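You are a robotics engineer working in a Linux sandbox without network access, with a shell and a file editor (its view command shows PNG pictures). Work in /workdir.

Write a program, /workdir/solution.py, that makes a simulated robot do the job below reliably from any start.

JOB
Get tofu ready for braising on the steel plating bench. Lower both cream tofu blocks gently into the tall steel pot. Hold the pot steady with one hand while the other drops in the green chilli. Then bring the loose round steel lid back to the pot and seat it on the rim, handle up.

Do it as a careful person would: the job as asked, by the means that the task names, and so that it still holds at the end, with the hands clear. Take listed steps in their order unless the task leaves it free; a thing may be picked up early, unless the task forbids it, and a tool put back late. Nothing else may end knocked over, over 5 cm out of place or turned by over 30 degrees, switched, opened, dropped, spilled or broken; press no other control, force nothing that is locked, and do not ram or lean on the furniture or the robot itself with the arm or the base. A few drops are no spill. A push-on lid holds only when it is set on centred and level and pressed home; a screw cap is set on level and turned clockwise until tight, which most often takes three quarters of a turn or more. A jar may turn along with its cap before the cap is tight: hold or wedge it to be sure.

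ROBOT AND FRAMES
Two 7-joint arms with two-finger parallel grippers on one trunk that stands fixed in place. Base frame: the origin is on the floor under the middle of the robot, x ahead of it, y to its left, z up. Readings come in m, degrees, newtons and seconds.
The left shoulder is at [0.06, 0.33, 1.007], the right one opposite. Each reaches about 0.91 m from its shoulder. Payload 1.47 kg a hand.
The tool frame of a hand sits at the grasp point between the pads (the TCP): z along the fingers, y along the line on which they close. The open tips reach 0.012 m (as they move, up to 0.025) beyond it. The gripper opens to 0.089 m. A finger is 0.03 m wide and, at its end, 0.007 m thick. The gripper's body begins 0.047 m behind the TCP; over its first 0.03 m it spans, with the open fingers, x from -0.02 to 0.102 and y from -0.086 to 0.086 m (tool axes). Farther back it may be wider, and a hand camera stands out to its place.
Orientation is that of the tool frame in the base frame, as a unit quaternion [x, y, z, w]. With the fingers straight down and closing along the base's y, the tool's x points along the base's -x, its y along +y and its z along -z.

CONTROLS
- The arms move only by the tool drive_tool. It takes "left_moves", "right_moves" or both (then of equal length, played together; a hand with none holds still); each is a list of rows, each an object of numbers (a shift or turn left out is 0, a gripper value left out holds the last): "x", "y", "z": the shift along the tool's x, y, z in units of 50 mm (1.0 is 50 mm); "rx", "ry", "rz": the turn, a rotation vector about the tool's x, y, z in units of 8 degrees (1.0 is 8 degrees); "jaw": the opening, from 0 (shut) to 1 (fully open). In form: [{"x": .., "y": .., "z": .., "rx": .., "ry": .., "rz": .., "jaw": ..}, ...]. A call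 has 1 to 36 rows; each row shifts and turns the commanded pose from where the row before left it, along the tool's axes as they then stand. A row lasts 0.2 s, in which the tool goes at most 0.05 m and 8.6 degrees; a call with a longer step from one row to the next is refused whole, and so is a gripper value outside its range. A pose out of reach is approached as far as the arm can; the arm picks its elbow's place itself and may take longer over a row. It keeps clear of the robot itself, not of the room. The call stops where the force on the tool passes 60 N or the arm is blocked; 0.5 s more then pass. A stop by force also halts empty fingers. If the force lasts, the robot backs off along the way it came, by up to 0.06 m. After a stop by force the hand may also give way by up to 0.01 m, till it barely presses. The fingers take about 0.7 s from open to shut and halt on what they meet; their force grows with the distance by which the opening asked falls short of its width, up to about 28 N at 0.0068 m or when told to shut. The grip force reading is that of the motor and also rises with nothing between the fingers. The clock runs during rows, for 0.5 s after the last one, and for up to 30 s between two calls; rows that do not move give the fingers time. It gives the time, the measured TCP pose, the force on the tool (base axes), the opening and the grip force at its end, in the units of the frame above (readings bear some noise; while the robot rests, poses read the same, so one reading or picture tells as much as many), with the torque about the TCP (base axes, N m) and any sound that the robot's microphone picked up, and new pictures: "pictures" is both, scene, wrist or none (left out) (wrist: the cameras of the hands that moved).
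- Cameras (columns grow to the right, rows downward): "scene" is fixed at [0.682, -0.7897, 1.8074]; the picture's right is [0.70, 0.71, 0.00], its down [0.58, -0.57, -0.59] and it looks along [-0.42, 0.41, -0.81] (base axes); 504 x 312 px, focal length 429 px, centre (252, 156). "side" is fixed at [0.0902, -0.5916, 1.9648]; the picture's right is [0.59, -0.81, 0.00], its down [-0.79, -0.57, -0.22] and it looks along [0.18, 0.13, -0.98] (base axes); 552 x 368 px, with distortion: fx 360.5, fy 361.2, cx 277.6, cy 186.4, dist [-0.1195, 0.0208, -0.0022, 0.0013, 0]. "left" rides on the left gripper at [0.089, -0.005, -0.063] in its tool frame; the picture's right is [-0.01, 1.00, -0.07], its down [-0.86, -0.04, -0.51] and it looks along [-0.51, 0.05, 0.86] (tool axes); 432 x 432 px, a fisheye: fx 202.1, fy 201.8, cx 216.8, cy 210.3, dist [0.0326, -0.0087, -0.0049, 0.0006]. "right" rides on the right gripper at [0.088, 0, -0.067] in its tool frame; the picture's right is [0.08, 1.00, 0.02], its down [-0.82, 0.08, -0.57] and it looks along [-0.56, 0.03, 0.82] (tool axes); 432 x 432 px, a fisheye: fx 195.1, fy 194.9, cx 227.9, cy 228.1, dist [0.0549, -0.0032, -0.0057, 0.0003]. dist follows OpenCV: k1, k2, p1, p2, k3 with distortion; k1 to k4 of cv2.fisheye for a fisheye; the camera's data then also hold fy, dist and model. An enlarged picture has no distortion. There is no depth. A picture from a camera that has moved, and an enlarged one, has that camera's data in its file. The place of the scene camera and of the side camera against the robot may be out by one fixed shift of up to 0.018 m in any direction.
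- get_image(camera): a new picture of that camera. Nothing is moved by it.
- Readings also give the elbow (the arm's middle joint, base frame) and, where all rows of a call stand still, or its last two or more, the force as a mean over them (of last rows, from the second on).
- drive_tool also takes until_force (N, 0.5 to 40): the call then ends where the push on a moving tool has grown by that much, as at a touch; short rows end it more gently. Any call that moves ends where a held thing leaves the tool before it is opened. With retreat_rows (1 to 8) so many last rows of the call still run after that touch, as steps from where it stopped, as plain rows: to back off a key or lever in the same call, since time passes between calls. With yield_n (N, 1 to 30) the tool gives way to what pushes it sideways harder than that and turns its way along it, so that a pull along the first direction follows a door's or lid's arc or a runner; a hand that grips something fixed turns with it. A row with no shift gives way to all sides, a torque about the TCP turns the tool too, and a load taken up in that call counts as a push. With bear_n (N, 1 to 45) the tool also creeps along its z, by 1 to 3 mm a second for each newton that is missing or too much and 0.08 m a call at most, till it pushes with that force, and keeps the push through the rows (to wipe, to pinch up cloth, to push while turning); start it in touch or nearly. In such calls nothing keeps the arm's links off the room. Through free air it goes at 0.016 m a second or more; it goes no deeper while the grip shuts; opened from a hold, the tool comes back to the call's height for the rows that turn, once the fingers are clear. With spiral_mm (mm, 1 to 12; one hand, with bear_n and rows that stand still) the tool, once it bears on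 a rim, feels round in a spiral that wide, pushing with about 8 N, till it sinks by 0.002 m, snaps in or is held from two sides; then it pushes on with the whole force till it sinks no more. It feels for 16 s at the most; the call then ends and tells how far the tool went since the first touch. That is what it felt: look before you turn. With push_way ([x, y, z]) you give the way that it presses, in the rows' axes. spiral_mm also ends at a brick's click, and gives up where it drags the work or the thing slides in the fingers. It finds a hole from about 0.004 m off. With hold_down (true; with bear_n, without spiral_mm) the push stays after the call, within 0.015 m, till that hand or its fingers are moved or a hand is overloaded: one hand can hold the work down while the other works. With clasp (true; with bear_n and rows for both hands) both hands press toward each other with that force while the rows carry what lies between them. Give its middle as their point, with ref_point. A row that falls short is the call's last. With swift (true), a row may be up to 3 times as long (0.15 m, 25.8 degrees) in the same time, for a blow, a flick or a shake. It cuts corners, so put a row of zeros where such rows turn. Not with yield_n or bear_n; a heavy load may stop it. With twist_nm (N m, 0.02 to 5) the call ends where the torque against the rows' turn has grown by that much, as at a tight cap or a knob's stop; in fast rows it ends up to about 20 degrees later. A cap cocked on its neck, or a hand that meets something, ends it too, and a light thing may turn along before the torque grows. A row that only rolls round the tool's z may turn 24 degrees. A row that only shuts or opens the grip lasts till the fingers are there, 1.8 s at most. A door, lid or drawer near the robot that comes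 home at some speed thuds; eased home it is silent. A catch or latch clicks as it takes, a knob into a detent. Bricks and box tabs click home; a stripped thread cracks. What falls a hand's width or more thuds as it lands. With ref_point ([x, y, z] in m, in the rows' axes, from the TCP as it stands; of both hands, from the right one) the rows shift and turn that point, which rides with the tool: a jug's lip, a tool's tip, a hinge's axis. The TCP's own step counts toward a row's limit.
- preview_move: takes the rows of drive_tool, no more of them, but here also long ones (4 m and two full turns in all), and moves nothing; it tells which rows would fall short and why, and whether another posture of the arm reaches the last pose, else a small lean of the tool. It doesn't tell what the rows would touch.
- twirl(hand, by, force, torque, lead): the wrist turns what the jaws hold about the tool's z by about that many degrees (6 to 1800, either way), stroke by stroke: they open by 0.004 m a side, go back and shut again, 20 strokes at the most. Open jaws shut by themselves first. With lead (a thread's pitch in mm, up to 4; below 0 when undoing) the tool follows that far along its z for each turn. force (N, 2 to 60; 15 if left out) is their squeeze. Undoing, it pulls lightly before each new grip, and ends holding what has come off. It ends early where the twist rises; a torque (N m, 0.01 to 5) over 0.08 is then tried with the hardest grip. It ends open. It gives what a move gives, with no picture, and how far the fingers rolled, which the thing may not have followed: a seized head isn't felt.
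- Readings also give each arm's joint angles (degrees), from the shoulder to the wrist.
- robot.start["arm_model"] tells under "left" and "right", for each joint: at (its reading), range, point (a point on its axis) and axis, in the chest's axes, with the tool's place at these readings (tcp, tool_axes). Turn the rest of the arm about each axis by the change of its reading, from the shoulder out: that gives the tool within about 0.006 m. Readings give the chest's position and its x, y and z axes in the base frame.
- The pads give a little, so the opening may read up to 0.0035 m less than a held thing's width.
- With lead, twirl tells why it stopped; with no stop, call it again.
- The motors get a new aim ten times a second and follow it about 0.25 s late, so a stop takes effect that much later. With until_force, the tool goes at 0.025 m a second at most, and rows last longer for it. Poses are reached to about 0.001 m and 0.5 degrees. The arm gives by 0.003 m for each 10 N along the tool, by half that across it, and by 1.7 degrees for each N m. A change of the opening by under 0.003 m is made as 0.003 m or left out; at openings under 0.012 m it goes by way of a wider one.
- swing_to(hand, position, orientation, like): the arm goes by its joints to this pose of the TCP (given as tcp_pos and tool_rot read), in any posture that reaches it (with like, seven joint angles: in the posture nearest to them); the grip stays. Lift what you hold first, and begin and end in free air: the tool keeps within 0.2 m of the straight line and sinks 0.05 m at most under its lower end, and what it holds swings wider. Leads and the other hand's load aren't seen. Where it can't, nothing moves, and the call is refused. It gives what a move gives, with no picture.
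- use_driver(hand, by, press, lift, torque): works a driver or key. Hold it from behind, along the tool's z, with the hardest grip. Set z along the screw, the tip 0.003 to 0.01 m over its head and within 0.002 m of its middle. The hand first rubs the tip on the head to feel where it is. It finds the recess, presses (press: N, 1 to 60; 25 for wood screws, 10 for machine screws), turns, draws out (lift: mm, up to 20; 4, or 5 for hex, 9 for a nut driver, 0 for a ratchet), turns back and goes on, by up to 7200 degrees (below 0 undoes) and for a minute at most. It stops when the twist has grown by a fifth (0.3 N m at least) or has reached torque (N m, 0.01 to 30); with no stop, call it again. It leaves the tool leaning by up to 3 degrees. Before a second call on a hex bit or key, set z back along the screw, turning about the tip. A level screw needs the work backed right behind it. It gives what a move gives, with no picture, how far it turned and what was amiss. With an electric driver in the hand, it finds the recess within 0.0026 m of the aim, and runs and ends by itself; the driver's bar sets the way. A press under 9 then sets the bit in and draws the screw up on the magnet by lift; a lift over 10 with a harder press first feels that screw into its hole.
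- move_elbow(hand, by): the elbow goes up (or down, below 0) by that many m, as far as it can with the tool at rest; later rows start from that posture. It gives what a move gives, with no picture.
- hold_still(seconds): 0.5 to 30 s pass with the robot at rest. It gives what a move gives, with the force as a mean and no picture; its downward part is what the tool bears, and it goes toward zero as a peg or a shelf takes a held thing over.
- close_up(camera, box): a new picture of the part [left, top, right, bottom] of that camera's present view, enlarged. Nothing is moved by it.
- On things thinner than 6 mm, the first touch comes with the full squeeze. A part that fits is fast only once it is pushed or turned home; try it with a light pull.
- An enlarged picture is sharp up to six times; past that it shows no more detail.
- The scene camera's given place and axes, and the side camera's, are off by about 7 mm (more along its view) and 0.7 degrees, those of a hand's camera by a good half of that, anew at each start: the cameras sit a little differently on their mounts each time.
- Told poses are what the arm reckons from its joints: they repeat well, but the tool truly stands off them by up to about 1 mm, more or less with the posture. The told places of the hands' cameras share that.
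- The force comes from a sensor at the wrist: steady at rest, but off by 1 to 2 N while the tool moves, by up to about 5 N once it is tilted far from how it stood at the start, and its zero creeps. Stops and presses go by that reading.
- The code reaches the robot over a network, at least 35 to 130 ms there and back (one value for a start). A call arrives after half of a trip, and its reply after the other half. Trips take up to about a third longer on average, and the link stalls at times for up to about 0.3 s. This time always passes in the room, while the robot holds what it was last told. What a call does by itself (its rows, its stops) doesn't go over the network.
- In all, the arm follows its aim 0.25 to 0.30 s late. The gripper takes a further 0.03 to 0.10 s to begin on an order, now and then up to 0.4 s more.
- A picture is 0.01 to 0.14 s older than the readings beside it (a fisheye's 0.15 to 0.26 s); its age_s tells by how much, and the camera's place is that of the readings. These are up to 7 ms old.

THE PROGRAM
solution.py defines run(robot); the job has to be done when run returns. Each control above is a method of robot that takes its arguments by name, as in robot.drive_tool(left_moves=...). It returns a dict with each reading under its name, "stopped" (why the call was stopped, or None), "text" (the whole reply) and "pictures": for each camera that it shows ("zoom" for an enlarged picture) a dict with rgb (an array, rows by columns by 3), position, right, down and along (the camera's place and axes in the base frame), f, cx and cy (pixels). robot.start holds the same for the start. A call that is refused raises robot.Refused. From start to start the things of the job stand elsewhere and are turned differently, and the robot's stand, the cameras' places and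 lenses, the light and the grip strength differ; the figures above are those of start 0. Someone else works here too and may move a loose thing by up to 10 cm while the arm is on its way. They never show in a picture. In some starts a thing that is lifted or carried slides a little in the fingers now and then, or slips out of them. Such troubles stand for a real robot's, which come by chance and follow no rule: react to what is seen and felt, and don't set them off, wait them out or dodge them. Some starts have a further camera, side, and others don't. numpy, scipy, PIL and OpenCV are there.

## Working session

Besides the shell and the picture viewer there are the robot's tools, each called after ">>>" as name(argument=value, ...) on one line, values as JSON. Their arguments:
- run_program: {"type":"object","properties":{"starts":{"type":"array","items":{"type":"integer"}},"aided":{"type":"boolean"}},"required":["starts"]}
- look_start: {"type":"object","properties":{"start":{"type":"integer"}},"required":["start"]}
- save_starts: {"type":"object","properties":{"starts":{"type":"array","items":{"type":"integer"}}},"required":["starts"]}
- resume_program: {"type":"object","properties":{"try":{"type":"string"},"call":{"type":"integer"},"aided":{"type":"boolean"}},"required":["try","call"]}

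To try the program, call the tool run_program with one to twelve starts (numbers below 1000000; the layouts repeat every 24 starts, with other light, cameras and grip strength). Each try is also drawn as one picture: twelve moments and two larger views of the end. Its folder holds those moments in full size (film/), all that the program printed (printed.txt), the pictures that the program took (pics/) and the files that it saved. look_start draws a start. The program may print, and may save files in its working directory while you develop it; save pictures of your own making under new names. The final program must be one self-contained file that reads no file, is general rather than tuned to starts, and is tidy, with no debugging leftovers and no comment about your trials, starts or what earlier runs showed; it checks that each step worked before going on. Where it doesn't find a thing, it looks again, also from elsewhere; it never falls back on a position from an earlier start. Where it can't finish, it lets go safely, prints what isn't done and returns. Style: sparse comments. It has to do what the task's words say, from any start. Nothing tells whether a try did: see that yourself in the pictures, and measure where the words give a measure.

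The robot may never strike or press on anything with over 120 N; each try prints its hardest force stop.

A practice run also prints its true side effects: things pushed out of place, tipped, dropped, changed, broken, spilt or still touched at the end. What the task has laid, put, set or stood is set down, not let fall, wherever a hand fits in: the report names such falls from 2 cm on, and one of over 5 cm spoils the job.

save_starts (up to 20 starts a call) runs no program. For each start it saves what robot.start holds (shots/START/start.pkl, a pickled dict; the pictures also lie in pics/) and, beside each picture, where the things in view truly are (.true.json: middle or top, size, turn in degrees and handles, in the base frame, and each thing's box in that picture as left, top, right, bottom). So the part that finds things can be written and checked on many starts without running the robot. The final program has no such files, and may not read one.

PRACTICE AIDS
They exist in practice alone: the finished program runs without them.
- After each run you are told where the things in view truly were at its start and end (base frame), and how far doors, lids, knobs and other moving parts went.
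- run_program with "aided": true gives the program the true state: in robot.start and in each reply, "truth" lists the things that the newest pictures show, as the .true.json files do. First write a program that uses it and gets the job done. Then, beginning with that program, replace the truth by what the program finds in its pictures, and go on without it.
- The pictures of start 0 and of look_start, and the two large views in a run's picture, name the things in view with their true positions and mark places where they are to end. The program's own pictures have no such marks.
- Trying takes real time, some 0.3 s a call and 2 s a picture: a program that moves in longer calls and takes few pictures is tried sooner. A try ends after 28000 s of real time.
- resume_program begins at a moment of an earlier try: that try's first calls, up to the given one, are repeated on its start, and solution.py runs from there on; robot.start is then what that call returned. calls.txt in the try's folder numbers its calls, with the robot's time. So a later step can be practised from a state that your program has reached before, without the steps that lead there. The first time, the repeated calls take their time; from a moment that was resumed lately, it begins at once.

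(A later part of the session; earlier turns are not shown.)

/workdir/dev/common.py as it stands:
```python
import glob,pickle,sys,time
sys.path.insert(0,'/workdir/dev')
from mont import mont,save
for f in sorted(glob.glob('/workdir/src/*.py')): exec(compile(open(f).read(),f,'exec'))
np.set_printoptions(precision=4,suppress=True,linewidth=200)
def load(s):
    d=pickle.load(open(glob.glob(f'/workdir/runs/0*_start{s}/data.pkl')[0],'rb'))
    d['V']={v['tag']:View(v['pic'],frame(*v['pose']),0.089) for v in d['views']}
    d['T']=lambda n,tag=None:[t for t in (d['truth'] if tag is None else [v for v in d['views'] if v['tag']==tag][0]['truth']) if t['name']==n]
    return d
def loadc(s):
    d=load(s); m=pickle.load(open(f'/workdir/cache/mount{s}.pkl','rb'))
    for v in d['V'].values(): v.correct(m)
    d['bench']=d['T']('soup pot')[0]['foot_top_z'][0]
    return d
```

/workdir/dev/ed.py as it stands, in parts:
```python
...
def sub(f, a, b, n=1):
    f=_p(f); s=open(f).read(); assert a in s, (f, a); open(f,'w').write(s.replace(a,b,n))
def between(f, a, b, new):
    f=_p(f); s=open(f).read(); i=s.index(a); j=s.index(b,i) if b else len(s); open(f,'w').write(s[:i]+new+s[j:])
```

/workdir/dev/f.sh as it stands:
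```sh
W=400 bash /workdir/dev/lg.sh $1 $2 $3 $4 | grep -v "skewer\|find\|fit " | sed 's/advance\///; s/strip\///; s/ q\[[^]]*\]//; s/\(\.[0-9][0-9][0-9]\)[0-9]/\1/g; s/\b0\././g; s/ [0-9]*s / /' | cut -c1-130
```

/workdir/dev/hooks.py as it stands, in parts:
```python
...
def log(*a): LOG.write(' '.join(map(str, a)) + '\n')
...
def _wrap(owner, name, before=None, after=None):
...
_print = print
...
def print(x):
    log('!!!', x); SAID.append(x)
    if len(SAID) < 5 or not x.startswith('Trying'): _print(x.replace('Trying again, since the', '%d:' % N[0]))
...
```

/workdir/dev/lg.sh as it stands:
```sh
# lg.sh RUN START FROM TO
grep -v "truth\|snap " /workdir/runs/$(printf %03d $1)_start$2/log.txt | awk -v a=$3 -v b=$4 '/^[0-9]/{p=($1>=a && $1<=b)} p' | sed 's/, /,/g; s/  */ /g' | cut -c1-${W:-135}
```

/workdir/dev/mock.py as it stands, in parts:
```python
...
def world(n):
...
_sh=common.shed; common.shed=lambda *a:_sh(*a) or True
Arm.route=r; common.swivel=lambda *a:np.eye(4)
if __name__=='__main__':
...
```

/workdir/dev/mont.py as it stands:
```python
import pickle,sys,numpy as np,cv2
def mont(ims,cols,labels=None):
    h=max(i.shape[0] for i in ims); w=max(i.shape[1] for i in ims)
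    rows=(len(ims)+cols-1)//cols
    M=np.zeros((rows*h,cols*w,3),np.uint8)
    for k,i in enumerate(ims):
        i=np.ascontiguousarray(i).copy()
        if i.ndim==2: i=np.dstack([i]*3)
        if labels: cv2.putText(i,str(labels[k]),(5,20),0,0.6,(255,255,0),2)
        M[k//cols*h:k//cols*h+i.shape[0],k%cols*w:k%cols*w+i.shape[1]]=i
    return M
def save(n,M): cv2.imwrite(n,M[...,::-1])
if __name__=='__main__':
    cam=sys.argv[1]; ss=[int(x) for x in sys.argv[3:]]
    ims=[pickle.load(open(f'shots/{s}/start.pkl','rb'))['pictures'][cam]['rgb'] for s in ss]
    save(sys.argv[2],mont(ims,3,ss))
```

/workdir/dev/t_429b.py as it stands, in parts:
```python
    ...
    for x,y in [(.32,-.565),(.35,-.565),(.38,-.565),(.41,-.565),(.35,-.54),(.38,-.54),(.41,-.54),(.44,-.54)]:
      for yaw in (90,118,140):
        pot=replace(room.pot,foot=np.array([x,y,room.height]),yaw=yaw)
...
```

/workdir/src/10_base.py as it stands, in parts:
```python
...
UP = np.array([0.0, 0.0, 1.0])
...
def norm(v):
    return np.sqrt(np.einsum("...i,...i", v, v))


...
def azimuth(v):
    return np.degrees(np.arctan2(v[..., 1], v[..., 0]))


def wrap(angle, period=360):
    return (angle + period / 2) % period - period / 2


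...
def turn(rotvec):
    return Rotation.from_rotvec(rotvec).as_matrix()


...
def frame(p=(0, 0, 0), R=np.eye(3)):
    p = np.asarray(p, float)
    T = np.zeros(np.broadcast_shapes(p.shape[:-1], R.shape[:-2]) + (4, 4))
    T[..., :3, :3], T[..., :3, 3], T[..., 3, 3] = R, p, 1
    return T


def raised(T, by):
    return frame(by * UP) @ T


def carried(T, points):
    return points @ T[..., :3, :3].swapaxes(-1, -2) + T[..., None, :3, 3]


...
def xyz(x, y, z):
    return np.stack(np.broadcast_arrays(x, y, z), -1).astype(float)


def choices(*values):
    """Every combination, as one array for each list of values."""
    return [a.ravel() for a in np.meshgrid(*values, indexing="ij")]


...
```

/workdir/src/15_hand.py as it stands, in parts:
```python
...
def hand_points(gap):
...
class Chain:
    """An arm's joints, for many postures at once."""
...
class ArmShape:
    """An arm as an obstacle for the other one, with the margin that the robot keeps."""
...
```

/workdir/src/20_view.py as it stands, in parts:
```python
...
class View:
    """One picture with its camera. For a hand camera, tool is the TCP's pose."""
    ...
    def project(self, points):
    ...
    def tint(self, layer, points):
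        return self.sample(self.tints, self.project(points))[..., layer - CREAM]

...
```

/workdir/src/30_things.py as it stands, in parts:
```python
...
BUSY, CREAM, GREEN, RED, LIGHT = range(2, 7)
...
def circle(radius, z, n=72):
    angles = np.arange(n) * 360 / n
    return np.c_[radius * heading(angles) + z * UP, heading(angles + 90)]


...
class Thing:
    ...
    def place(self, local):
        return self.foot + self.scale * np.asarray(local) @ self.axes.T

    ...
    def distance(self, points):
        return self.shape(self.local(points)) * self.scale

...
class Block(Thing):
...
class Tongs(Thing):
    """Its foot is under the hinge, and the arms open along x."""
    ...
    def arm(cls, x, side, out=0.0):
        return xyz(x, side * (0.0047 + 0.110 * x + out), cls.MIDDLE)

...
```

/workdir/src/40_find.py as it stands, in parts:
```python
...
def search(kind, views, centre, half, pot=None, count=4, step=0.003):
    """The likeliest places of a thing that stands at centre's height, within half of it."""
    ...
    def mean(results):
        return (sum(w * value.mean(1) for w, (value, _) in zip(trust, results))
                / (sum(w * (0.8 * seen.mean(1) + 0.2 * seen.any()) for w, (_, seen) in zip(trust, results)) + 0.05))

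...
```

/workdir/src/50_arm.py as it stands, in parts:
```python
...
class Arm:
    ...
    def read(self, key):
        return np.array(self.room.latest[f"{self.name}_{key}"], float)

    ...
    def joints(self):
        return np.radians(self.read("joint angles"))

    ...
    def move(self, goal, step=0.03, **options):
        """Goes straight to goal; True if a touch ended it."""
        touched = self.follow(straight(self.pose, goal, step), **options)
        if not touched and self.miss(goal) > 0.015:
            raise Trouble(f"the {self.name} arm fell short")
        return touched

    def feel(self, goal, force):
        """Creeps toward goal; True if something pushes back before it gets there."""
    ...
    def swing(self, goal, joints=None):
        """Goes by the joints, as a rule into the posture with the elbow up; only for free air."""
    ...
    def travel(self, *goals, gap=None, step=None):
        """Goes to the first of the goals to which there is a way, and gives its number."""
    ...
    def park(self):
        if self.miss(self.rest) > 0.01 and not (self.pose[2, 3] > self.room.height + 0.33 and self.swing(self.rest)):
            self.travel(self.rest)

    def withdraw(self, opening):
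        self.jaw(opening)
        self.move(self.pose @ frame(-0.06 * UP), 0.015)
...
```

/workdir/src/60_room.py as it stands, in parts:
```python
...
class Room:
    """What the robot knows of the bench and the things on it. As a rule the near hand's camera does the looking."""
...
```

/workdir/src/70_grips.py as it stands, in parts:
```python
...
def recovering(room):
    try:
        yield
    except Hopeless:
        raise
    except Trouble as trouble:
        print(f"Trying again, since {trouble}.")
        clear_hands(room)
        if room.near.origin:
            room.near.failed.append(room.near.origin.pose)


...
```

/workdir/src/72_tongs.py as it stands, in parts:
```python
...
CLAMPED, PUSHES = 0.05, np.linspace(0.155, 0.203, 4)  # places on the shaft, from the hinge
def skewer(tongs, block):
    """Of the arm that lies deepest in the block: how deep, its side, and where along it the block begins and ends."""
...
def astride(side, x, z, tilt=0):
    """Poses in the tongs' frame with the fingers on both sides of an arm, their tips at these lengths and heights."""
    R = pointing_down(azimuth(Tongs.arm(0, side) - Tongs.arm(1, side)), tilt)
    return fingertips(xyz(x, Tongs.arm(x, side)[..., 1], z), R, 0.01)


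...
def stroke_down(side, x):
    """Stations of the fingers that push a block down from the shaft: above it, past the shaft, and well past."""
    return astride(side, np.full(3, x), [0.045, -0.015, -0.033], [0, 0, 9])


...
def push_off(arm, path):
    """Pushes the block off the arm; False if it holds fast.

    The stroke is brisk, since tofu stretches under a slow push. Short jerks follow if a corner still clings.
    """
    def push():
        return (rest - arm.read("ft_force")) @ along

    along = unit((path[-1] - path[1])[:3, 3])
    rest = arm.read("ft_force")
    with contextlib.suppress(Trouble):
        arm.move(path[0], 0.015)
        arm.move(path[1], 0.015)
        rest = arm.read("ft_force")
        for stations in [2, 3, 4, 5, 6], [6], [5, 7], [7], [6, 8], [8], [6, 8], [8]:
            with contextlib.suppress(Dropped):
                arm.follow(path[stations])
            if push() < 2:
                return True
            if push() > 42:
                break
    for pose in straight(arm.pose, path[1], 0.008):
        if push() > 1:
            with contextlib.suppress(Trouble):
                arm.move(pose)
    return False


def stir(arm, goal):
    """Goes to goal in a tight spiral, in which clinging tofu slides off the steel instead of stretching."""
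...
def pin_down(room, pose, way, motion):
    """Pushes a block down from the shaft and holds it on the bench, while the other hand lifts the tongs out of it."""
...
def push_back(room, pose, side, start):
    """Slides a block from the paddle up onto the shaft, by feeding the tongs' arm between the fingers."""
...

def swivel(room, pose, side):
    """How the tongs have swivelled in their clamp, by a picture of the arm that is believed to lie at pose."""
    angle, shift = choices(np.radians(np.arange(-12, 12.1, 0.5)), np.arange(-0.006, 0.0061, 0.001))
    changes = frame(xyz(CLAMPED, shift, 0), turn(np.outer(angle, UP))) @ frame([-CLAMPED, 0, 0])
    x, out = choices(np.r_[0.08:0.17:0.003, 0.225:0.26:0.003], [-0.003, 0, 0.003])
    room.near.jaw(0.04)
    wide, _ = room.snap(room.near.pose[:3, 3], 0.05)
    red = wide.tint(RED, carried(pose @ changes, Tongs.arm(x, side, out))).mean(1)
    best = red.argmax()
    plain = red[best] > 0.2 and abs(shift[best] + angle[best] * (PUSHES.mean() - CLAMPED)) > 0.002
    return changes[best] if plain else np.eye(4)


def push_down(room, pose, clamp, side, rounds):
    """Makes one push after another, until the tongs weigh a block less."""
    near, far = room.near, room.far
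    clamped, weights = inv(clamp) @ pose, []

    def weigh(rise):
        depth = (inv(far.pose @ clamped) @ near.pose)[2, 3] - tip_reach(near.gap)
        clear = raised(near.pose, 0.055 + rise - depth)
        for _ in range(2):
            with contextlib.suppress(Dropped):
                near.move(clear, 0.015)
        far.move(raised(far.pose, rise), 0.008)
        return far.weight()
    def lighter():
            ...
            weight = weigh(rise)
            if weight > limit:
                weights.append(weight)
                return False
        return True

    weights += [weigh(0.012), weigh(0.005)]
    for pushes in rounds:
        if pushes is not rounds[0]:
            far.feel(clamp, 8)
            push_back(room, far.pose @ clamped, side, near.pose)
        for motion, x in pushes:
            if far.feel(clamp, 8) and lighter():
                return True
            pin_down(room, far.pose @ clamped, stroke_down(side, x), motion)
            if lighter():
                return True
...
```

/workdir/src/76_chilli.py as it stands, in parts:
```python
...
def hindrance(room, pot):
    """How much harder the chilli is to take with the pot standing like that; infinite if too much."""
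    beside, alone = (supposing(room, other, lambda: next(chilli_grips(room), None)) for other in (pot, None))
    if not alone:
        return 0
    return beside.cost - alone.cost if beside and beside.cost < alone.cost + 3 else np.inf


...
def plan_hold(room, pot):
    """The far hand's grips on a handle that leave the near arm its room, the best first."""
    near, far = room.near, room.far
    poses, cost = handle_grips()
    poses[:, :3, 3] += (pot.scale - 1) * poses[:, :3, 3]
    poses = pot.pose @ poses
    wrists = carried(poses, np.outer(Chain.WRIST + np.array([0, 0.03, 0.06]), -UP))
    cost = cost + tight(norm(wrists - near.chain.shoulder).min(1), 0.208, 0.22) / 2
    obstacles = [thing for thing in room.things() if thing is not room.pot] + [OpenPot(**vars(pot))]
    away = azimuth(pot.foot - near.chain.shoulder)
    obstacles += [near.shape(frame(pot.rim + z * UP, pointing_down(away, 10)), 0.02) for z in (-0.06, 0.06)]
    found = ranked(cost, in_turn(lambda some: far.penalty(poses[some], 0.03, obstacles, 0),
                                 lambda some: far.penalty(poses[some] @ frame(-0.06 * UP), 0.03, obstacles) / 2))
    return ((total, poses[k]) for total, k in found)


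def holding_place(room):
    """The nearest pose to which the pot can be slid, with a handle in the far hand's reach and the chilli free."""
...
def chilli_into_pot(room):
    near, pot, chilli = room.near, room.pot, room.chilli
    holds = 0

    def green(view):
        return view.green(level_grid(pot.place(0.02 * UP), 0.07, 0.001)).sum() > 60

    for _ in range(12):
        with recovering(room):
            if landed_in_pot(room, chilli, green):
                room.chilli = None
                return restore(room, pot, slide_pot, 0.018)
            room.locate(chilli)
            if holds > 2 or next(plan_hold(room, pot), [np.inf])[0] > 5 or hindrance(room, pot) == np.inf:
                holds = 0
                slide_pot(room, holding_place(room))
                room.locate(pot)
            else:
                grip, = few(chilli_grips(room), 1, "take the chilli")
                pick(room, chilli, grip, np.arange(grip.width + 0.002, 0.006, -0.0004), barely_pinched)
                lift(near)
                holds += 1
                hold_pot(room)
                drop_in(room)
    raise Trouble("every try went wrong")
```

```bash
cd /workdir; sed -n 1,80p src/20_view.py | grep -n "def __init__" -A45 | cut -c1-150; cat > dev/t_ridge.py <<'E'
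from common import *
import re
def cases(d):
    R=pickle.load(open(f'/workdir/runs/{d}/rec.pkl','rb')); lines=open(f'/workdir/runs/{d}/log.txt').read().splitlines()
    last={}; pk=None
    for line in lines:
        m=re.match(r'(\d+) \d+s (\S+) ([lr])(\[.*?\]) .* q(\[.*?\])',line)
        if m:
            last[m[3]]=np.array(eval(m[4])),np.array(eval(m[5]),float)
            if m[2].endswith('strip/move'): near=m[3]; far='l' if near=='r' else 'r'; hold=min((p[-1] for n,q,p,_ in R['follows'] if n[0]==near),key=lambda T:norm(T[:3,3]-last[near][0]))
            if m[2].endswith('strip/jaw'): c0=last[far][0]
        m=re.match(r'\s+snap (\d+) (\S+)',line)
        if m:
            s=R['snaps'][int(m[1])]
            if 'strip/pick' in m[2]:
                tongs=next(Tongs(**t) for n,t in s['things'] if n=='Tongs'); grip=raised(s['tool'],-0.06)
                side=max((skewer(tongs,Block(**t)) for n,t in s['things'] if n=='Block'))[1]
            if 'swivel' in m[2]:
                yield int(m[1]),s,frame(last[far][0]-c0)@hold@inv(inv(tongs.pose)@grip),side
class Fake:
    def __init__(s,snap): s.near=s; s.pose=snap['tool']; s.v=[View(p,snap['mount']) for p in snap['pics']]
    def jaw(s,*a): pass
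    def snap(s,*a): return s.v
if __name__=='__main__':
    from PIL import Image
    rows=[]
    for d in ['157_start425','157_start426','157_start430','157_start431','157_start433']:
        for n,s,pose,side in cases(d):
            f=Fake(s); pose=pose@swivel(f,pose,side); w=f.v[0]
            x=np.arange(0.08,0.22,0.004)
            r=w.tint(RED,carried(pose,Tongs.arm(x,side))); c=w.tint(CREAM,carried(pose,Tongs.arm(x,side)))
            ch=lambda v:''.join(str(int(np.clip(u*10,0,9))) for u in v)
            print(d[-3:],n,ch(r),ch(c))
            X,Y=np.meshgrid(np.arange(0.06,0.24,0.0005),np.arange(-0.025,0.025,0.0005))
            px=w.project(carried(pose,Tongs.arm(X.ravel(),side,Y.ravel()))).reshape(*X.shape,2).astype('f4')
            rows.append(cv2.remap(w.rgb,px[...,0],px[...,1],cv2.INTER_CUBIC))
    rows+=[0*rows[0]]*(-len(rows)%3)
    Image.fromarray(np.vstack([np.hstack(rows[i:i+3]) for i in range(0,len(rows),3)])).save('/workdir/v/a.png')
E
cd dev; python3 t_ridge.py
```

```text
13:    def __init__(self, picture, tool=None, gap=0.089, load=None):
14-        self.rgb = np.ascontiguousarray(picture["rgb"])
15-        self.model = picture.get("model", "pinhole")
16-        self.dist = np.array(picture.get("dist", np.zeros(5)), float)
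17-        self.f = np.array([picture["f"], picture.get("fy", picture["f"])], float)
18-        self.c = np.array([picture["cx"], picture["cy"]], float) - 0.5
19-        axes = np.column_stack([picture[k] for k in ("right", "down", "along")])
20-        self.told = np.array(picture["position"], float), turn(rotvec(axes))
21-        self.position, self.axes = self.told
22-        self.tool = tool
23-        self.clear = self._clear_part(gap, load)
24-        self.tone = np.sqrt(cv2.GaussianBlur(self.rgb.astype(np.float32), (0, 0), 0.6) / 255 + 0.01)
25-        self.tensor = structure(self.tone, 0.7)
26-        self.grain = 2 * np.percentile((self.tensor[..., 0] + self.tensor[..., 2])[self.clear > 0], 35) + 1e-5
27-        self.tints = self._tints()
28-
29-    def _tints(self):
30-        """How cream, green, red and light each pixel is, with the camera's colour cast taken out."""
31-        grey = self.tone.mean(2)
32-        neutral = (self.clear > 0) & (grey >= np.median(grey[self.clear > 0]))
33-        white = np.median(self.tone[neutral] / grey[neutral, None], axis=0)
34-        r, g, b = np.moveaxis(np.log((self.tone / white)**2 + 0.06), 2, 0)
35-        cream = np.interp((r + g) / 2 - b, [-0.05, 0.13, 0.22, 0.32], [-0.6, 1.6, 1.6, 0])
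36-        cream *= np.clip((grey - 0.6) / 0.12, 0, 1) * (np.abs(r - g) < 0.15)
37-        green = np.clip((g - np.maximum(r, b) - 0.06) / 0.2, 0, 1)
38-        red = np.clip((r - np.maximum(g, b) - 0.12 - np.abs(g - b)) / 0.35, 0, 1)
39-        return np.dstack([cream, green, red, grey / np.median(grey[neutral])]).astype(np.float32)
40-
41-    def correct(self, mount):
42-        """Applies the error of the camera's mount: a shift and a turn in tool axes."""
43-        if self.tool is not None:
44-            R = self.tool[:3, :3]
45-            self.position = self.told[0] + R @ mount[:3]
46-            self.axes = turn(R @ mount[3:]) @ self.told[1]
47-        return self
48-
49-    def project(self, points):
50-        q = (points - self.position) @ self.axes
51-        r = np.maximum(np.hypot(q[..., 0], q[..., 1]), 1e-9)
52-        angle = np.arctan2(r, q[..., 2])
53-        if self.model == "fisheye":
54-            t = np.minimum(angle, 1.45)
55-            k = self.dist
56-            xy = q[..., :2] * (t * (1 + t**2 * (k[0] + t**2 * (k[1] + t**2 * (k[2] + t**2 * k[3])))) / r)[..., None]
57-        else:
58-            xy = q[..., :2] * (np.tan(np.minimum(angle, 1.2)) / r)[..., None]Traceback (most recent call last):
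  File "/workdir/dev/t_ridge.py", line 29, in <module>
    f=Fake(s); pose=pose@swivel(f,pose,side); w=f.v[0]
  File "/workdir/dev/t_ridge.py", line 21, in __init__
    def __init__(s,snap): s.near=s; s.pose=snap['tool']; s.v=[View(p,snap['mount']) for p in snap['pics']]
                                                              ~~~~^^^^^^^^^^^^^^^^^
  File "/workdir/src/20_view.py", line 23, in __init__
    self.clear = self._clear_part(gap, load)
                 ~~~~~~~~~~~~~~~~^^^^^^^^^^^
  File "/workdir/src/20_view.py", line 130, in _clear_part
    cv2.fillConvexPoly(clear, cv2.convexHull(self.project(carried(self.tool, part)).astype(np.int32)), 0)
                                                          ~~~~~~~^^^^^^^^^^^^^^^^^
  File "/workdir/src/10_base.py", line 93, in carried
    return points @ T[..., :3, :3].swapaxes(-1, -2) + T[..., None, :3, 3]
                    ~^^^^^^^^^^^^^
IndexError: too many indices for array: array is 1-dimensional, but 2 were indexed
```

```bash
cd /workdir/dev; sed -i "s/View(p,snap\['mount'\])/View(p,snap['tool'],snap['gap']).correct(snap['mount'])/" t_ridge.py; python3 t_ridge.py
```

```text
425 19 99899999999999999999999999999998000 00000000000000000000000000000000202
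425 20 99999999999999999999999999999991000 00000000000000000000000000000001433
426 29 99999999999999999999999999999930000 00000000000000000000000000000009998
426 30 99999999999999999999999999999910000 00000000000000000000000000000009999
426 31 99999999999999999999999999999000000 00000000000000000000000000000999999
426 32 99999999999999999999999999990000000 00000000000000000000000000005993466
430 48 99999999999999999999999999988600000 00000000000000000000000000000033445
430 49 99999999999999999999999999998000000 00000000000000000000000000000633235
430 50 99999999999999999999999999999100000 00000000000000000000000000000010321
431 21 99999999999999999999999999999000000 00000000000000000000000000000312379
433 20 99999999999999999609999999999971000 00000000000000000090000000000002111
433 21 99999999991039999999999999999996000 00000000000900000000000000000000200
433 22 99999999960599999999999999999900000 00000000009000000000000000000050000
433 23 99999999900999999999999999999000000 00000000096000000000000000000422222
433 24 99990099999999999999999999980000000 00009900000000000000000000003011223
433 25 99999039999999999999999999999000000 00000900000000000000000000000200010
433 26 99999009999999999999999999999900000 00000890000000000000000000000021011
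433 27 99999600999999999999999999999991000 00000091000000000000000000000000110
433 28 99994089999999999999999999980000000 00000900000000000000000000002111121
433 29 99999009999999999999999999999600000 00000990000000000000000000000000211
433 30 79999009999999999999999999999920000 00000990000000000000000000000000111
433 31 99999400999999999999999999999980000 00000099000000000000000000000000000
433 32 69999970399999999999999989874320000 00000009000000000000000000000001001
433 33 79999996069999999999999999999999900 00000000900000000000000000000000000
433 34 98999998009999999999999999999999981 00000000990000000000000000000000004
433 35 99999999900999999999999999999999999 00000000099000000000000000000000000
```

View /workdir/v/a.png

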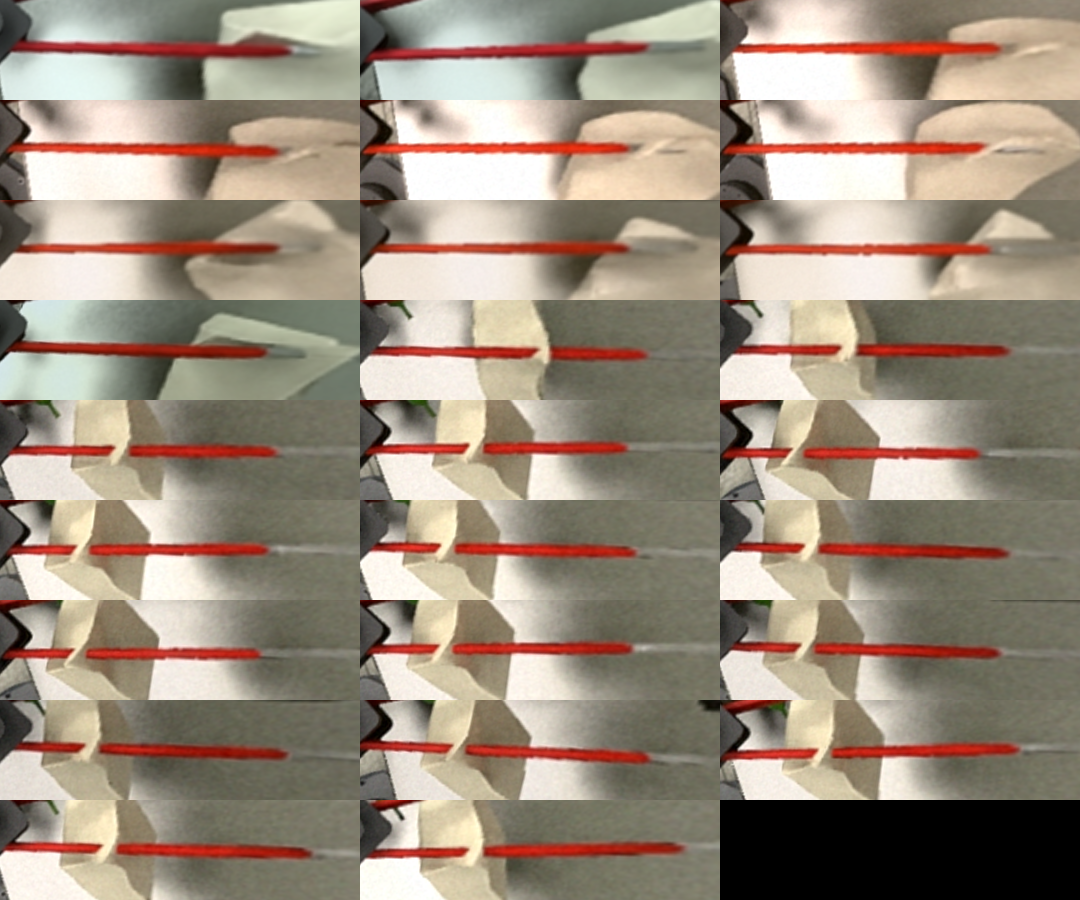

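```bash
cd /workdir/dev; cat > t_r2.py <<'E'
from common import *
import re,glob
for d in sorted(glob.glob('/workdir/runs/15[67]_start*')):
    if not os.path.exists(d+'/log.txt'): continue
    lines=open(d+'/log.txt').read().splitlines()
    if not any('push_down' in l for l in lines): continue
    R=pickle.load(open(d+'/rec.pkl','rb')); last={}
    for line in lines:
        m=re.match(r'(\d+) \d+s (\S+) ([lr])(\[.*?\]) .* q(\[.*?\])',line)
        if m:
            last[m[3]]=np.array(eval(m[4]))
            at=lambda h:min((p[-1] for n,q,p,_ in R['follows'] if n[0]==h),key=lambda T:norm(T[:3,3]-last[h]))
            if m[2].endswith('strip/move'): near=m[3]; far='l' if near=='r' else 'r'; hold=at(near)
            if m[2].endswith('strip/jaw'):
                clamp=at(far); pose=hold@inv(inv(tongs.pose)@grip); sh=ArmShape(clamp,.018,[]); c=inv(pose)@clamp
                print(d[-3:],'side',side,'way %.0f cam %.1f hold x %.3f'%(azimuth(c[:3,2]),c[0,0],(inv(pose)@hold)[0,3]),'%.0f'%(1000*sh.distance(carried(hold,hand_points(.036))).min()),[ (1000*sh.distance(carried(pose@stroke_down(side,x),hand_points(.014))).min(1)).round().astype(int).tolist() for x in (.095,.105,.115,.125,.135,.155)])
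        m=re.match(r'\s+snap (\d+) (\S+)',line)
        if m and 'strip/pick' in m[2]:
            s=R['snaps'][int(m[1])]
            tongs=next(Tongs(**t) for n,t in s['things'] if n=='Tongs'); grip=raised(s['tool'],-0.06)
            side=max((skewer(tongs,Block(**t)) for n,t in s['things'] if n=='Block'))[1]
E
sed -i '1i import os' t_r2.py; python3 t_r2.py
```

```text
420 side -1 way -60 cam 0.9 hold x 0.121 15 [[0, -8, -9], [6, -6, -6], [15, -9, -9], [24, -6, -6], [33, -9, 0], [42, 3, 12]]
425 side -1 way -45 cam 0.7 hold x 0.147 24 [[-1, -13, -17], [5, -16, -12], [13, -12, -17], [23, -15, -9], [32, -13, -1], [41, 3, 15]]
426 side -1 way -45 cam 0.7 hold x 0.148 24 [[0, -12, -16], [5, -15, -11], [13, -12, -16], [22, -14, -9], [32, -12, -1], [42, 3, 15]]
430 side -1 way -45 cam 0.7 hold x 0.134 19 [[0, -14, -17], [6, -16, -12], [14, -13, -17], [23, -16, -9], [33, -13, -1], [40, 3, 15]]
431 side -1 way -45 cam 0.7 hold x 0.117 10 [[0, -12, -17], [6, -15, -12], [14, -12, -17], [23, -15, -9], [32, -13, -1], [42, 3, 15]]
432 side -1 way -45 cam 0.7 hold x 0.145 34 [[0, -12, -16], [5, -15, -12], [13, -12, -17], [23, -15, -9], [32, -13, -1], [41, 3, 15]]
433 side -1 way -45 cam 0.7 hold x 0.135 20 [[0, -13, -16], [5, -15, -11], [13, -12, -16], [23, -14, -9], [32, -12, -1], [41, 3, 15]]
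```

```bash
cd /workdir/dev; cat > t_hold.py <<'E'
from mock import *
for n in map(int,sys.argv[1:]):
    room=world(n); room.blocks=[]; pot=room.pot; t=time.time()
    def d(pot):
        g=next(plan_hold(room,pot),None)
        return 'none' if g is None else '%.2f d%.3f'%(g[0],norm(carried(g[1],np.outer(Chain.WRIST+np.array([0,.03,.06]),-UP))-room.near.chain.shoulder).min())
    s=d(pot)
    if next(plan_hold(room,pot),[np.inf])[0]>5 or hindrance(room,pot)==np.inf:
        P=holding_place(room); s+=' -> %s y%+d '%((P[:2,3]-pot.foot[:2]).round(2),wrap(azimuth(P[:3,0])-pot.yaw))+d(replace(pot,foot=P[:3,3],yaw=azimuth(P[:3,0])))
    print(n,s,flush=True)
E
nproc; (python3 t_hold.py $(seq 0 2 23) > /tmp/h0.txt & python3 t_hold.py $(seq 1 2 23) > /tmp/h1.txt; wait); sort -n /tmp/h0.txt /tmp/h1.txt > /tmp/hold_old.txt
cat > e_.py <<'E'
from ed import *
sub('76_chilli','0.208, 0.22) / 2','0.208, 0.265)')
sub('76_chilli','for _ in range(12):','for _ in range(20):')
sub('70_grips','''        print(f"Trying again, since {trouble}.")
''','''        print(f"Trying again, since {trouble}.")
        room.far.failed.append(room.far.pose)
''')
sub('50_arm','''            self.travel(self.rest)
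''','''            self.travel(self.rest)
            if self is self.room.far and abs(self.joints[2]) > np.pi / 2:
                self.swing(self.rest)
''')
between('72_tongs','def swivel(','def push_down(','''def draw_forward(room, pose, side, ridge):
    """Slides a block that hangs too near the other hand back toward the tips, and gives its new place."""
    start, end = max(ridge - 0.026, 0.097), PUSHES[0] - 0.008
    path = pose @ astride(side, np.repeat([start, end], 2), np.array([0.05, 0.01, 0.01, 0.05]), 25)
    room.near.jaw(0.014)
    for station in path:
        with contextlib.suppress(Trouble):
            room.near.move(station, 0.008)
    return end + 0.018


def swivel(view, pose, side):
    """How the tongs have swivelled in their clamp, by a picture of the arm that is believed to lie at pose."""
    angle, shift = choices(np.radians(np.arange(-12, 12.1, 0.5)), np.arange(-0.006, 0.0061, 0.001))
    changes = frame(xyz(CLAMPED, shift, 0), turn(np.outer(angle, UP))) @ frame([-CLAMPED, 0, 0])
    x, out = choices(np.r_[0.08:0.17:0.003, 0.225:0.26:0.003], [-0.003, 0, 0.003])
    red = view.tint(RED, carried(pose @ changes, Tongs.arm(x, side, out))).mean(1)
    best = red.argmax()
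    plain = red[best] > 0.2 and abs(shift[best] + angle[best] * (PUSHES.mean() - CLAMPED)) > 0.002
    return changes[best] if plain else np.eye(4)


def find_ridge(view, pose, side):
    """The place where a narrow ridge of tofu breaks the red of the shaft, or None."""
    x = np.arange(0.09, 0.186, 0.002)
    points = carried(pose, Tongs.arm(x, side))
    red = view.tint(RED, points) > 0.4
    covered = x[~red & (view.tint(CREAM, points) > 0)]
    return np.median(covered) if len(covered) and red.mean() > 0.7 and red[x > covered[-1]].sum() > 3 else None


''')
sub('72_tongs','''    clamped, weights = inv(clamp) @ pose, []
''','''    clamped, weights, ridge = inv(clamp) @ pose, [], None
''')
between('72_tongs','''        if pushes is not rounds[0]:''','''    return False


def regrip''','''        if pushes is not rounds[0] and not ridge:
            far.feel(clamp, 8)
            push_back(room, far.pose @ clamped, side, near.pose)
        for motion, x in pushes:
            if ridge:
                # A block that dangles by a ridge would ride up the shaft if it met the bench.
                far.move(raised(clamp, 0.024), 0.008)
                x = draw_forward(room, far.pose @ clamped, side, ridge) if ridge < PUSHES[0] - 0.004 else max(ridge, PUSHES[0])
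            elif far.feel(clamp, 8) and lighter():
                return True
            pin_down(room, far.pose @ clamped, stroke_down(side, x), motion)
            if lighter():
                return True
            near.jaw(0.04)
            view, _ = room.snap(near.pose[:3, 3], 0.05)
            clamped = clamped @ swivel(view, far.pose @ clamped, side)
            ridge = find_ridge(view, far.pose @ clamped, side)
''')
E
cat ed.py; python3 e_.py; sed -n '/^def push_down/,/^def regrip/p' ../src/72_tongs.py | tail -28
(python3 t_hold.py $(seq 0 2 23) > /tmp/h0.txt & python3 t_hold.py $(seq 1 2 23) > /tmp/h1.txt; wait); sort -n /tmp/h0.txt /tmp/h1.txt | paste -d'|' /tmp/hold_old.txt - | column -t -s'|'
```

```text
2
def _p(f): return f if '/' in f or f.endswith('.py') else f'/workdir/src/{f}.py'
def sub(f, a, b, n=1):
    f=_p(f); s=open(f).read(); assert a in s, (f, a); open(f,'w').write(s.replace(a,b,n))
def between(f, a, b, new):
    f=_p(f); s=open(f).read(); i=s.index(a); j=s.index(b,i) if b else len(s); open(f,'w').write(s[:i]+new+s[j:])
            if weight > limit:
                weights.append(weight)
                return False
        return True

    weights += [weigh(0.012), weigh(0.005)]
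    for pushes in rounds:
        if pushes is not rounds[0] and not ridge:
            far.feel(clamp, 8)
            push_back(room, far.pose @ clamped, side, near.pose)
        for motion, x in pushes:
            if ridge:
                # A block that dangles by a ridge would ride up the shaft if it met the bench.
                far.move(raised(clamp, 0.024), 0.008)
                x = draw_forward(room, far.pose @ clamped, side, ridge) if ridge < PUSHES[0] - 0.004 else max(ridge, PUSHES[0])
            elif far.feel(clamp, 8) and lighter():
                return True
            pin_down(room, far.pose @ clamped, stroke_down(side, x), motion)
            if lighter():
                return True
            near.jaw(0.04)
            view, _ = room.snap(near.pose[:3, 3], 0.05)
            clamped = clamped @ swivel(view, far.pose @ clamped, side)
            ridge = find_ridge(view, far.pose @ clamped, side)
    return False


def regrip(arm, hold):
bash: column: command not found
```

```bash
cd /workdir/dev; sort -n /tmp/h0.txt /tmp/h1.txt | paste -d'|' /tmp/hold_old.txt - ; cat > t_r3.py <<'E'
from t_ridge import *
for d in ['157_start425','157_start426','157_start430','157_start431','157_start433']:
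    o=[]
    for n,s,pose,side in cases(d):
        w=Fake(s).v[0]; pose=pose@swivel(w,pose,side); r=find_ridge(w,pose,side); o.append(r and round(float(r),3))
    print(d,o)
E
python3 t_r3.py; sed -i 's/for x in (.095,.105,.115,.125,.135,.155)\])/for x in (.165,)],(1000*sh.distance(carried(pose@astride(side,np.array([.097,.097,.11,.12,.13,.147,.147]),np.array([.05,.01,.01,.01,.01,.01,.05]),25),hand_points(.014))).min(1)).round())/' t_r2.py; python3 t_r2.py
```

```text
0 0.75 d0.423|0 0.75 d0.423
1 1.03 d0.227|1 1.50 d0.239
2 1.03 d0.291|2 1.03 d0.291
3 0.62 d0.303|3 0.62 d0.303
4 0.85 d0.275|4 0.85 d0.275
5 1.03 d0.233|5 1.36 d0.244
6 1.03 d0.234|6 1.33 d0.245
7 0.88 d0.240|7 1.08 d0.249
8 0.62 d0.270|8 0.62 d0.270
9 1.55 d0.331|9 1.55 d0.331
10 0.85 d0.239 -> [-0.08  0.03] y-25 0.62 d0.262|10 1.00 d0.253 -> [-0.08  0.03] y-25 0.63 d0.262
11 1.03 d0.339|11 1.03 d0.339
12 0.85 d0.221|12 1.36 d0.238
13 1.00 d0.233|13 1.22 d0.300
14 0.75 d0.502|14 0.75 d0.502
15 1.03 d0.259|15 1.05 d0.259
16 1.42 d0.301|16 1.42 d0.301
17 0.62 d0.263|17 0.62 d0.263
18 1.03 d0.270|18 1.03 d0.270
19 0.83 d0.279|19 0.83 d0.279
20 1.06 d0.451|20 1.06 d0.451
21 none -> [0.12 0.03] y-25 0.94 d0.258|21 none -> [0.12 0.03] y-25 0.97 d0.258
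22 0.98 d0.520|22 0.98 d0.520
23 0.85 d0.310|23 0.85 d0.310
157_start425 [None, None]
157_start426 [None, None, None, None]
157_start430 [None, None, None]
157_start431 [None]
157_start433 [0.152, 0.124, 0.12, 0.117, 0.098, 0.1, 0.103, 0.105, 0.1, 0.102, 0.102, 0.105, 0.108, 0.112, 0.113, 0.117]
420 side -1 way -60 cam 0.9 hold x 0.121 15 [[44, 9, 17]] [11. -3.  9. 18. 28. 45. 50.]
425 side -1 way -45 cam 0.7 hold x 0.147 24 [[44, 11, 17]] [10. -3.  8. 18. 27. 44. 49.]
426 side -1 way -45 cam 0.7 hold x 0.148 24 [[45, 11, 18]] [10. -4.  7. 17. 27. 44. 49.]
430 side -1 way -45 cam 0.7 hold x 0.134 19 [[43, 11, 17]] [11. -3.  9. 18. 28. 45. 49.]
431 side -1 way -45 cam 0.7 hold x 0.117 10 [[45, 11, 18]] [11. -4.  7. 17. 27. 44. 49.]
432 side -1 way -45 cam 0.7 hold x 0.145 34 [[44, 11, 17]] [10. -3.  8. 17. 27. 44. 49.]
433 side -1 way -45 cam 0.7 hold x 0.135 20 [[44, 11, 17]] [10. -3.  8. 17. 27. 44. 49.]
```

```bash
cd /workdir/dev; sed -i 's/max(ridge - 0.026, 0.097)/max(ridge - 0.026, 0.102)/' ../src/72_tongs.py; cat x_402.py; cat build.sh; sed -i "s/common.swivel=lambda \*a:np.eye(4)/common.swivel=lambda *a:np.eye(4); _rg=itertools.cycle([None,0.16,0.12,None,None]); common.find_ridge=lambda *a:next(_rg)/" mock.py; sed -i 's/^    for x,y in \[(.32.*/    for x,y in [P[:2,3]]:/; s/for yaw in (90,118,140)/for yaw in [azimuth(P[:3,0])]/' t_429b.py; python3 t_429b.py & python3 mock.py t 1; wait
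```

```text
def _run(robot):
    room = Room(robot); near, far = room.near, room.far; room.height = 0.811
    near.jaw(0.036); near.move(near.pose @ frame(-0.06 * UP))
    now = min((far.pose @ inv(g) for g in hinge_grips()), key=lambda p: abs(wrap(azimuth(p[:3, 0]) - azimuth(-near.pose[:3, 0]) - 6.3)) + 100 * (p[2, 2] < 0))
    side = -1; _print('now', azimuth(now[:3, 0]), np.degrees(np.arcsin(now[2, 0])), (inv(now) @ near.pose @ frame(0.024 * UP))[:3, 3])
    tip = Tongs.arm(Tongs.LENGTH, side) * [1, 1, 0]
    pose = frame(at_height(carried(now, tip[None])[0], room.height + 0.002), turn(np.radians(azimuth(now[:3, 0])) * UP) @ turn([0, np.radians(20), 0])) @ frame(-tip)
    clamp = pose @ inv(now) @ far.pose
    _wrap(globals(), 'swivel', None, lambda r, x, *a: _print('swivel %.1f %.1f' % (azimuth(r[:3, 0]), 1000 * carried(r, np.array([[0.18, 0, 0]]))[0, 1]), 'far gap', far.gap))
    _wrap(Arm, 'weight', None, lambda r, x, a: _print('w%.1f' % r))
    pose = pose @ swivel(room, now, side)
    _print(push_down(room, pose, clamp, side, [[]] + [[(m, x) for x in PUSHES[::-1]] for m in (stir, jab)]))
    room.call('get_image', camera='left'); near.jaw(0.05); room.call('get_image', camera='right')
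cd /workdir; cat src/*.py > solution.py
for f in "$@"; do cat dev/$f.py >> solution.py; done
python3 -m py_compile solution.py
1 <tof 1.4> e <tof 0.0> lower <ton 0.7> <tof 0.7> e sw <tof 0.0> lower | 10s 2106rows
[36, 52, 67]
Pot(foot=array([ 0.1512, -0.6633,  0.8293]), yaw=np.float64(116.49078133161848), scale=np.float64(1.0)) []
[ 0.3012 -0.5633  0.8293] 91.49078133161848 29.492151975631714
0.30118106456267385 -0.563340280559064 91.49078133161848 cost 0.82 [59. 43. 23. 79. 56.  4. 15.] fore-sh 0.212 bench 0.107 tongs 0.147 hind 0.0
```

```bash
cd /workdir/dev; cat >> t_r2.py <<'E'
open('/workdir/dev/x_ridge.py','w').write('''
def _run(robot):
    room = Room(robot); near, far = room.near, room.far; room.height = %r; room.mount = np.array(%r)
    pose, clamp, side = np.array(%r), np.array(%r), -1
    _print(near.name)
    _wrap(globals(), 'find_ridge', None, lambda r, x, *a: _print('ridge', r))
    _wrap(Arm, 'weight', None, lambda r, x, a: _print('w%%.1f' %% r))
    _print(push_down(room, pose, clamp, side, [[(stir, 0.179), (stir, 0.197)]] + [[(m, x) for x in PUSHES[::-1]] for m in (stir, jab)]))
    near.jaw(0.05); room.snap(near.pose[:3, 3], 0.05)
'''%(float(s['height']),s['mount'].tolist(),pose.tolist(),clamp.tolist()))
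E
python3 t_r2.py | tail -1; cut -c1-150 x_ridge.py; cd ..; bash dev/build.sh hooks x_ridge; sed -n '168,173p' runs/157_start433/calls.txt
```

```text
433 side -1 way -45 cam 0.7 hold x 0.135 20 [[44, 11, 17]] [10. -3.  8. 17. 27. 44. 49.]

def _run(robot):
    room = Room(robot); near, far = room.near, room.far; room.height = 0.81170909166053; room.mount = np.array([0.005909035443369362, 0.00343289765175
    pose, clamp, side = np.array([[0.3558209095632656, 0.925575148887626, 0.1292366978811312, 0.46558521151038634], [-0.8703038866845035, 0.3785637406
    _print(near.name)
    _wrap(globals(), 'find_ridge', None, lambda r, x, *a: _print('ridge', r))
    _wrap(Arm, 'weight', None, lambda r, x, a: _print('w%.1f' % r))
    _print(push_down(room, pose, clamp, side, [[(stir, 0.179), (stir, 0.197)]] + [[(m, x) for x in PUSHES[::-1]] for m in (stir, jab)]))
    near.jaw(0.05); room.snap(near.pose[:3, 3], 0.05)
168 344.5 s drive_tool
169 345.7 s hold_still
170 345.8 s get_image
171 346.0 s close_up
172 348.5 s drive_tool
173 350.2 s drive_tool
```

>>> resume_program(try="157_start433", call=168)

```text
start 433: the program ran to its end; ended at 646 s after 190 calls; force stops 0; side effects: tongs was pushed out of place; tongs is still touched; tongs/arm is still touched; picture: runs/158_start433/film.png
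truly, at the start (base frame, m): tofu block middle [0.534, -0.345, 0.827]; soup pot middle [0.403, -0.518, 0.902], turned 144.0 degrees; tofu block middle [0.629, -0.252, 0.827]; chilli middle [0.536, -0.165, 0.822], turned -124.0 degrees; pot lid middle [0.159, -0.637, 0.832], turned 115.0 degrees
truly, at the end (base frame, m): tofu block middle [0.435, -0.501, 0.852]; soup pot middle [0.403, -0.518, 0.902], turned 144.0 degrees; tofu block middle [0.493, -0.259, 0.872]; chilli middle [0.536, -0.165, 0.822], turned -124.0 degrees; pot lid middle [0.159, -0.637, 0.832], turned 115.0 degrees; tongs middle [0.535, -0.273, 0.905], turned -66.0 degrees; induction plate heat dial middle [0.652, -0.466, 0.849], turned to 210.0 degrees (shut 210.0, open 0.0); side plate middle [0.527, -0.257, 0.658], turned -160.0 degrees; side plate middle [0.527, -0.258, 0.603], turned 27.0 degrees; side plate middle [0.762, -0.002, 0.847], turned -151.0 degrees; side plate middle [0.526, -0.258, 0.592], turned 68.0 degrees; side plate middle [0.762, -0.002, 0.836], turned -9.0 degrees; side plate middle [0.763, -0.001, 0.825], turned -156.0 degrees; rice bowl middle [0.364, -0.346, 0.624], turned 55.0 degrees; rice bowl middle [0.364, -0.346, 0.61], turned -63.0 degrees; side plate middle [0.527, -0.257, 0.559], turned -107.0 degrees
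truly, parts that move: induction plate heat dial turns from 210 (shut) to 0 (open) degrees: 210 at the start, 210 to 210 on the way, 210 at the end
right
w2.8
w2.7
w2.7
ridge None
w2.7
ridge None
w2.5
ridge None
w2.7
ridge None
w3.1
ridge None
w2.7
ridge None
w2.9
ridge None
w3.0
ridge None
w2.9
ridge None
w3.0
ridge 0.11200000000000002
False
```

```bash
cd /workdir/dev; cat > t_r4.py <<'E'
from t_ridge import *
from PIL import Image
src=open('x_ridge.py').read(); pose,clamp,side=eval(re.search(r'pose, clamp, side = (.*)',src)[1])
R=pickle.load(open('/workdir/runs/158_start433/rec.pkl','rb')); ims=[]
for line in open('/workdir/runs/158_start433/log.txt'):
    m=re.match(r'(\d+) \d+s (\S+) l(\[.*?\])',line)
    if m: p=np.array(eval(m[3]))
    m=re.match(r'\s+snap (\d+)',line)
    if m:
        s=R['snaps'][int(m[1])]; w=Fake(s).v[0]; P=frame(p-clamp[:3,3])@pose; P=P@swivel(w,P,side)
        x=np.arange(0.06,0.22,0.004); r=w.tint(RED,carried(P,Tongs.arm(x,side))); c=w.tint(CREAM,carried(P,Tongs.arm(x,side)))
        ch=lambda v:''.join(str(int(np.clip(u*10,0,9))) for u in v)
        print(m[1],ch(r),ch(c),find_ridge(w,P,side))
        im=cv2.resize(w.rgb[20:340,70:390],(960,960),interpolation=cv2.INTER_CUBIC)
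        for u in w.project(carried(P,Tongs.arm(np.array([.05,.1,.15,.2]),side))): cv2.circle(im,tuple(((u+.5-[70,20])*3).astype(int)),5,(0,0,255),-1)
        ims.append(cv2.resize(im,(380,380),interpolation=cv2.INTER_AREA))
Image.fromarray(np.hstack([ims[i] for i in (0,1,5,9)])).save('/workdir/v/a.png')
E
python3 t_r4.py; cd ..; bash dev/f.sh 158 433 1 26
```

```text
0 0999999999999900899999999999999999800000 0000000000000099000000000000000000020001 0.11900000000000002
1 0999999999999800999999999999999998000000 0000000000000099000000000000000000000000 0.11700000000000002
2 8999999999009999999999999999999990000000 0000000000900000000000000000000000000000 0.1
3 0999999999403999999999999999999999000000 0000000000090000000000000000000000201122 0.10400000000000001
4 0099999999900999999999999999999999940000 0000000000069000000000000000000000021000 0.10600000000000001
5 0099999999990099999999999999999999996000 0000000000009700000000000000000000000100 0.10900000000000001
6 0999999999900999999999999999999999000000 0000000000093000000000000000000000111022 0.10500000000000001
7 0999999999900999999999999999999999900000 0000000000099000000000000000000000010000 0.10700000000000001
8 0199999999990099999999999999999999990000 0000000000009900000000000000000000000111 0.10900000000000001
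9 0079899999999107999999999999999999999820 0000000000000280000000000000000000000001 0.11500000000000002
10 0002357699999106999999999999999999999700 0000000000000990000000000000000000000031 0.11500000000000002
1 weigh/move r[.502,-.297,.978] F[.0,-.1,-.1] g40.0/.0 
2 weigh/move r[.503,-.297,.978] F[-.2,-.2,-.1] g40.0/.0 
3 weigh/move l[.485,-.190,.932] F[-.4,-.3,-2.9] g18.0/27.9 
 weight left 2.8
5 weigh/move r[.503,-.297,.983] F[-.3,.1,.0] g40.0/.1 
6 weigh/move r[.503,-.297,.983] F[-.4,.1,-.1] g40.0/.0 
7 weigh/move l[.486,-.190,.937] F[-.3,-.1,-2.7] g18.0/28.2 
 weight left 2.7
9 feel/move l[.488,-.194,.904] F[.0,-.1,-.3] g18.0/28.3 
10 pin_down/move r[.518,-.337,.910] F[.2,-.2,-.1] g14.1/.0 
11 pin_down/stir r[.518,-.338,.899] F[-.1,.2,.5] g14.1/.1 
12 pin_down/stir r[.517,-.333,.887] F[.3,.0,.4] g14.1/.0 
13 pin_down/stir r[.514,-.328,.875] F[.1,.0,.1] g14.1/.1 
14 pin_down/stir r[.509,-.318,.866] F[-.3,.1,.4] g14.1/.0 
15 pin_down/stir l[.491,-.197,.908] F[-.4,-.4,-2.9] g18.0/27.8 
16 pin_down/stir l[.488,-.195,.914] F[-.5,-.3,-2.8] g18.0/28.5 
17 pin_down/stir l[.487,-.188,.915] F[-.3,-.6,-2.4] g18.0/27.9 
18 lighter/weigh/move r[.510,-.318,.967] F[-.3,.0,.4] g14.1/.0 
19 lighter/weigh/move r[.509,-.319,.966] F[.1,.2,.2] g14.1/.1 
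20 lighter/weigh/move l[.486,-.187,.926] F[-.4,-.5,-2.7] g18.0/28.2 
 weight left 2.7
22 jaw r[.509,-.319,.966] F[.1,.0,.2] g40.0/.0 
26 feel/move l[.487,-.195,.906] F[-.1,-.2,-.6] g18.0/27.9 
```

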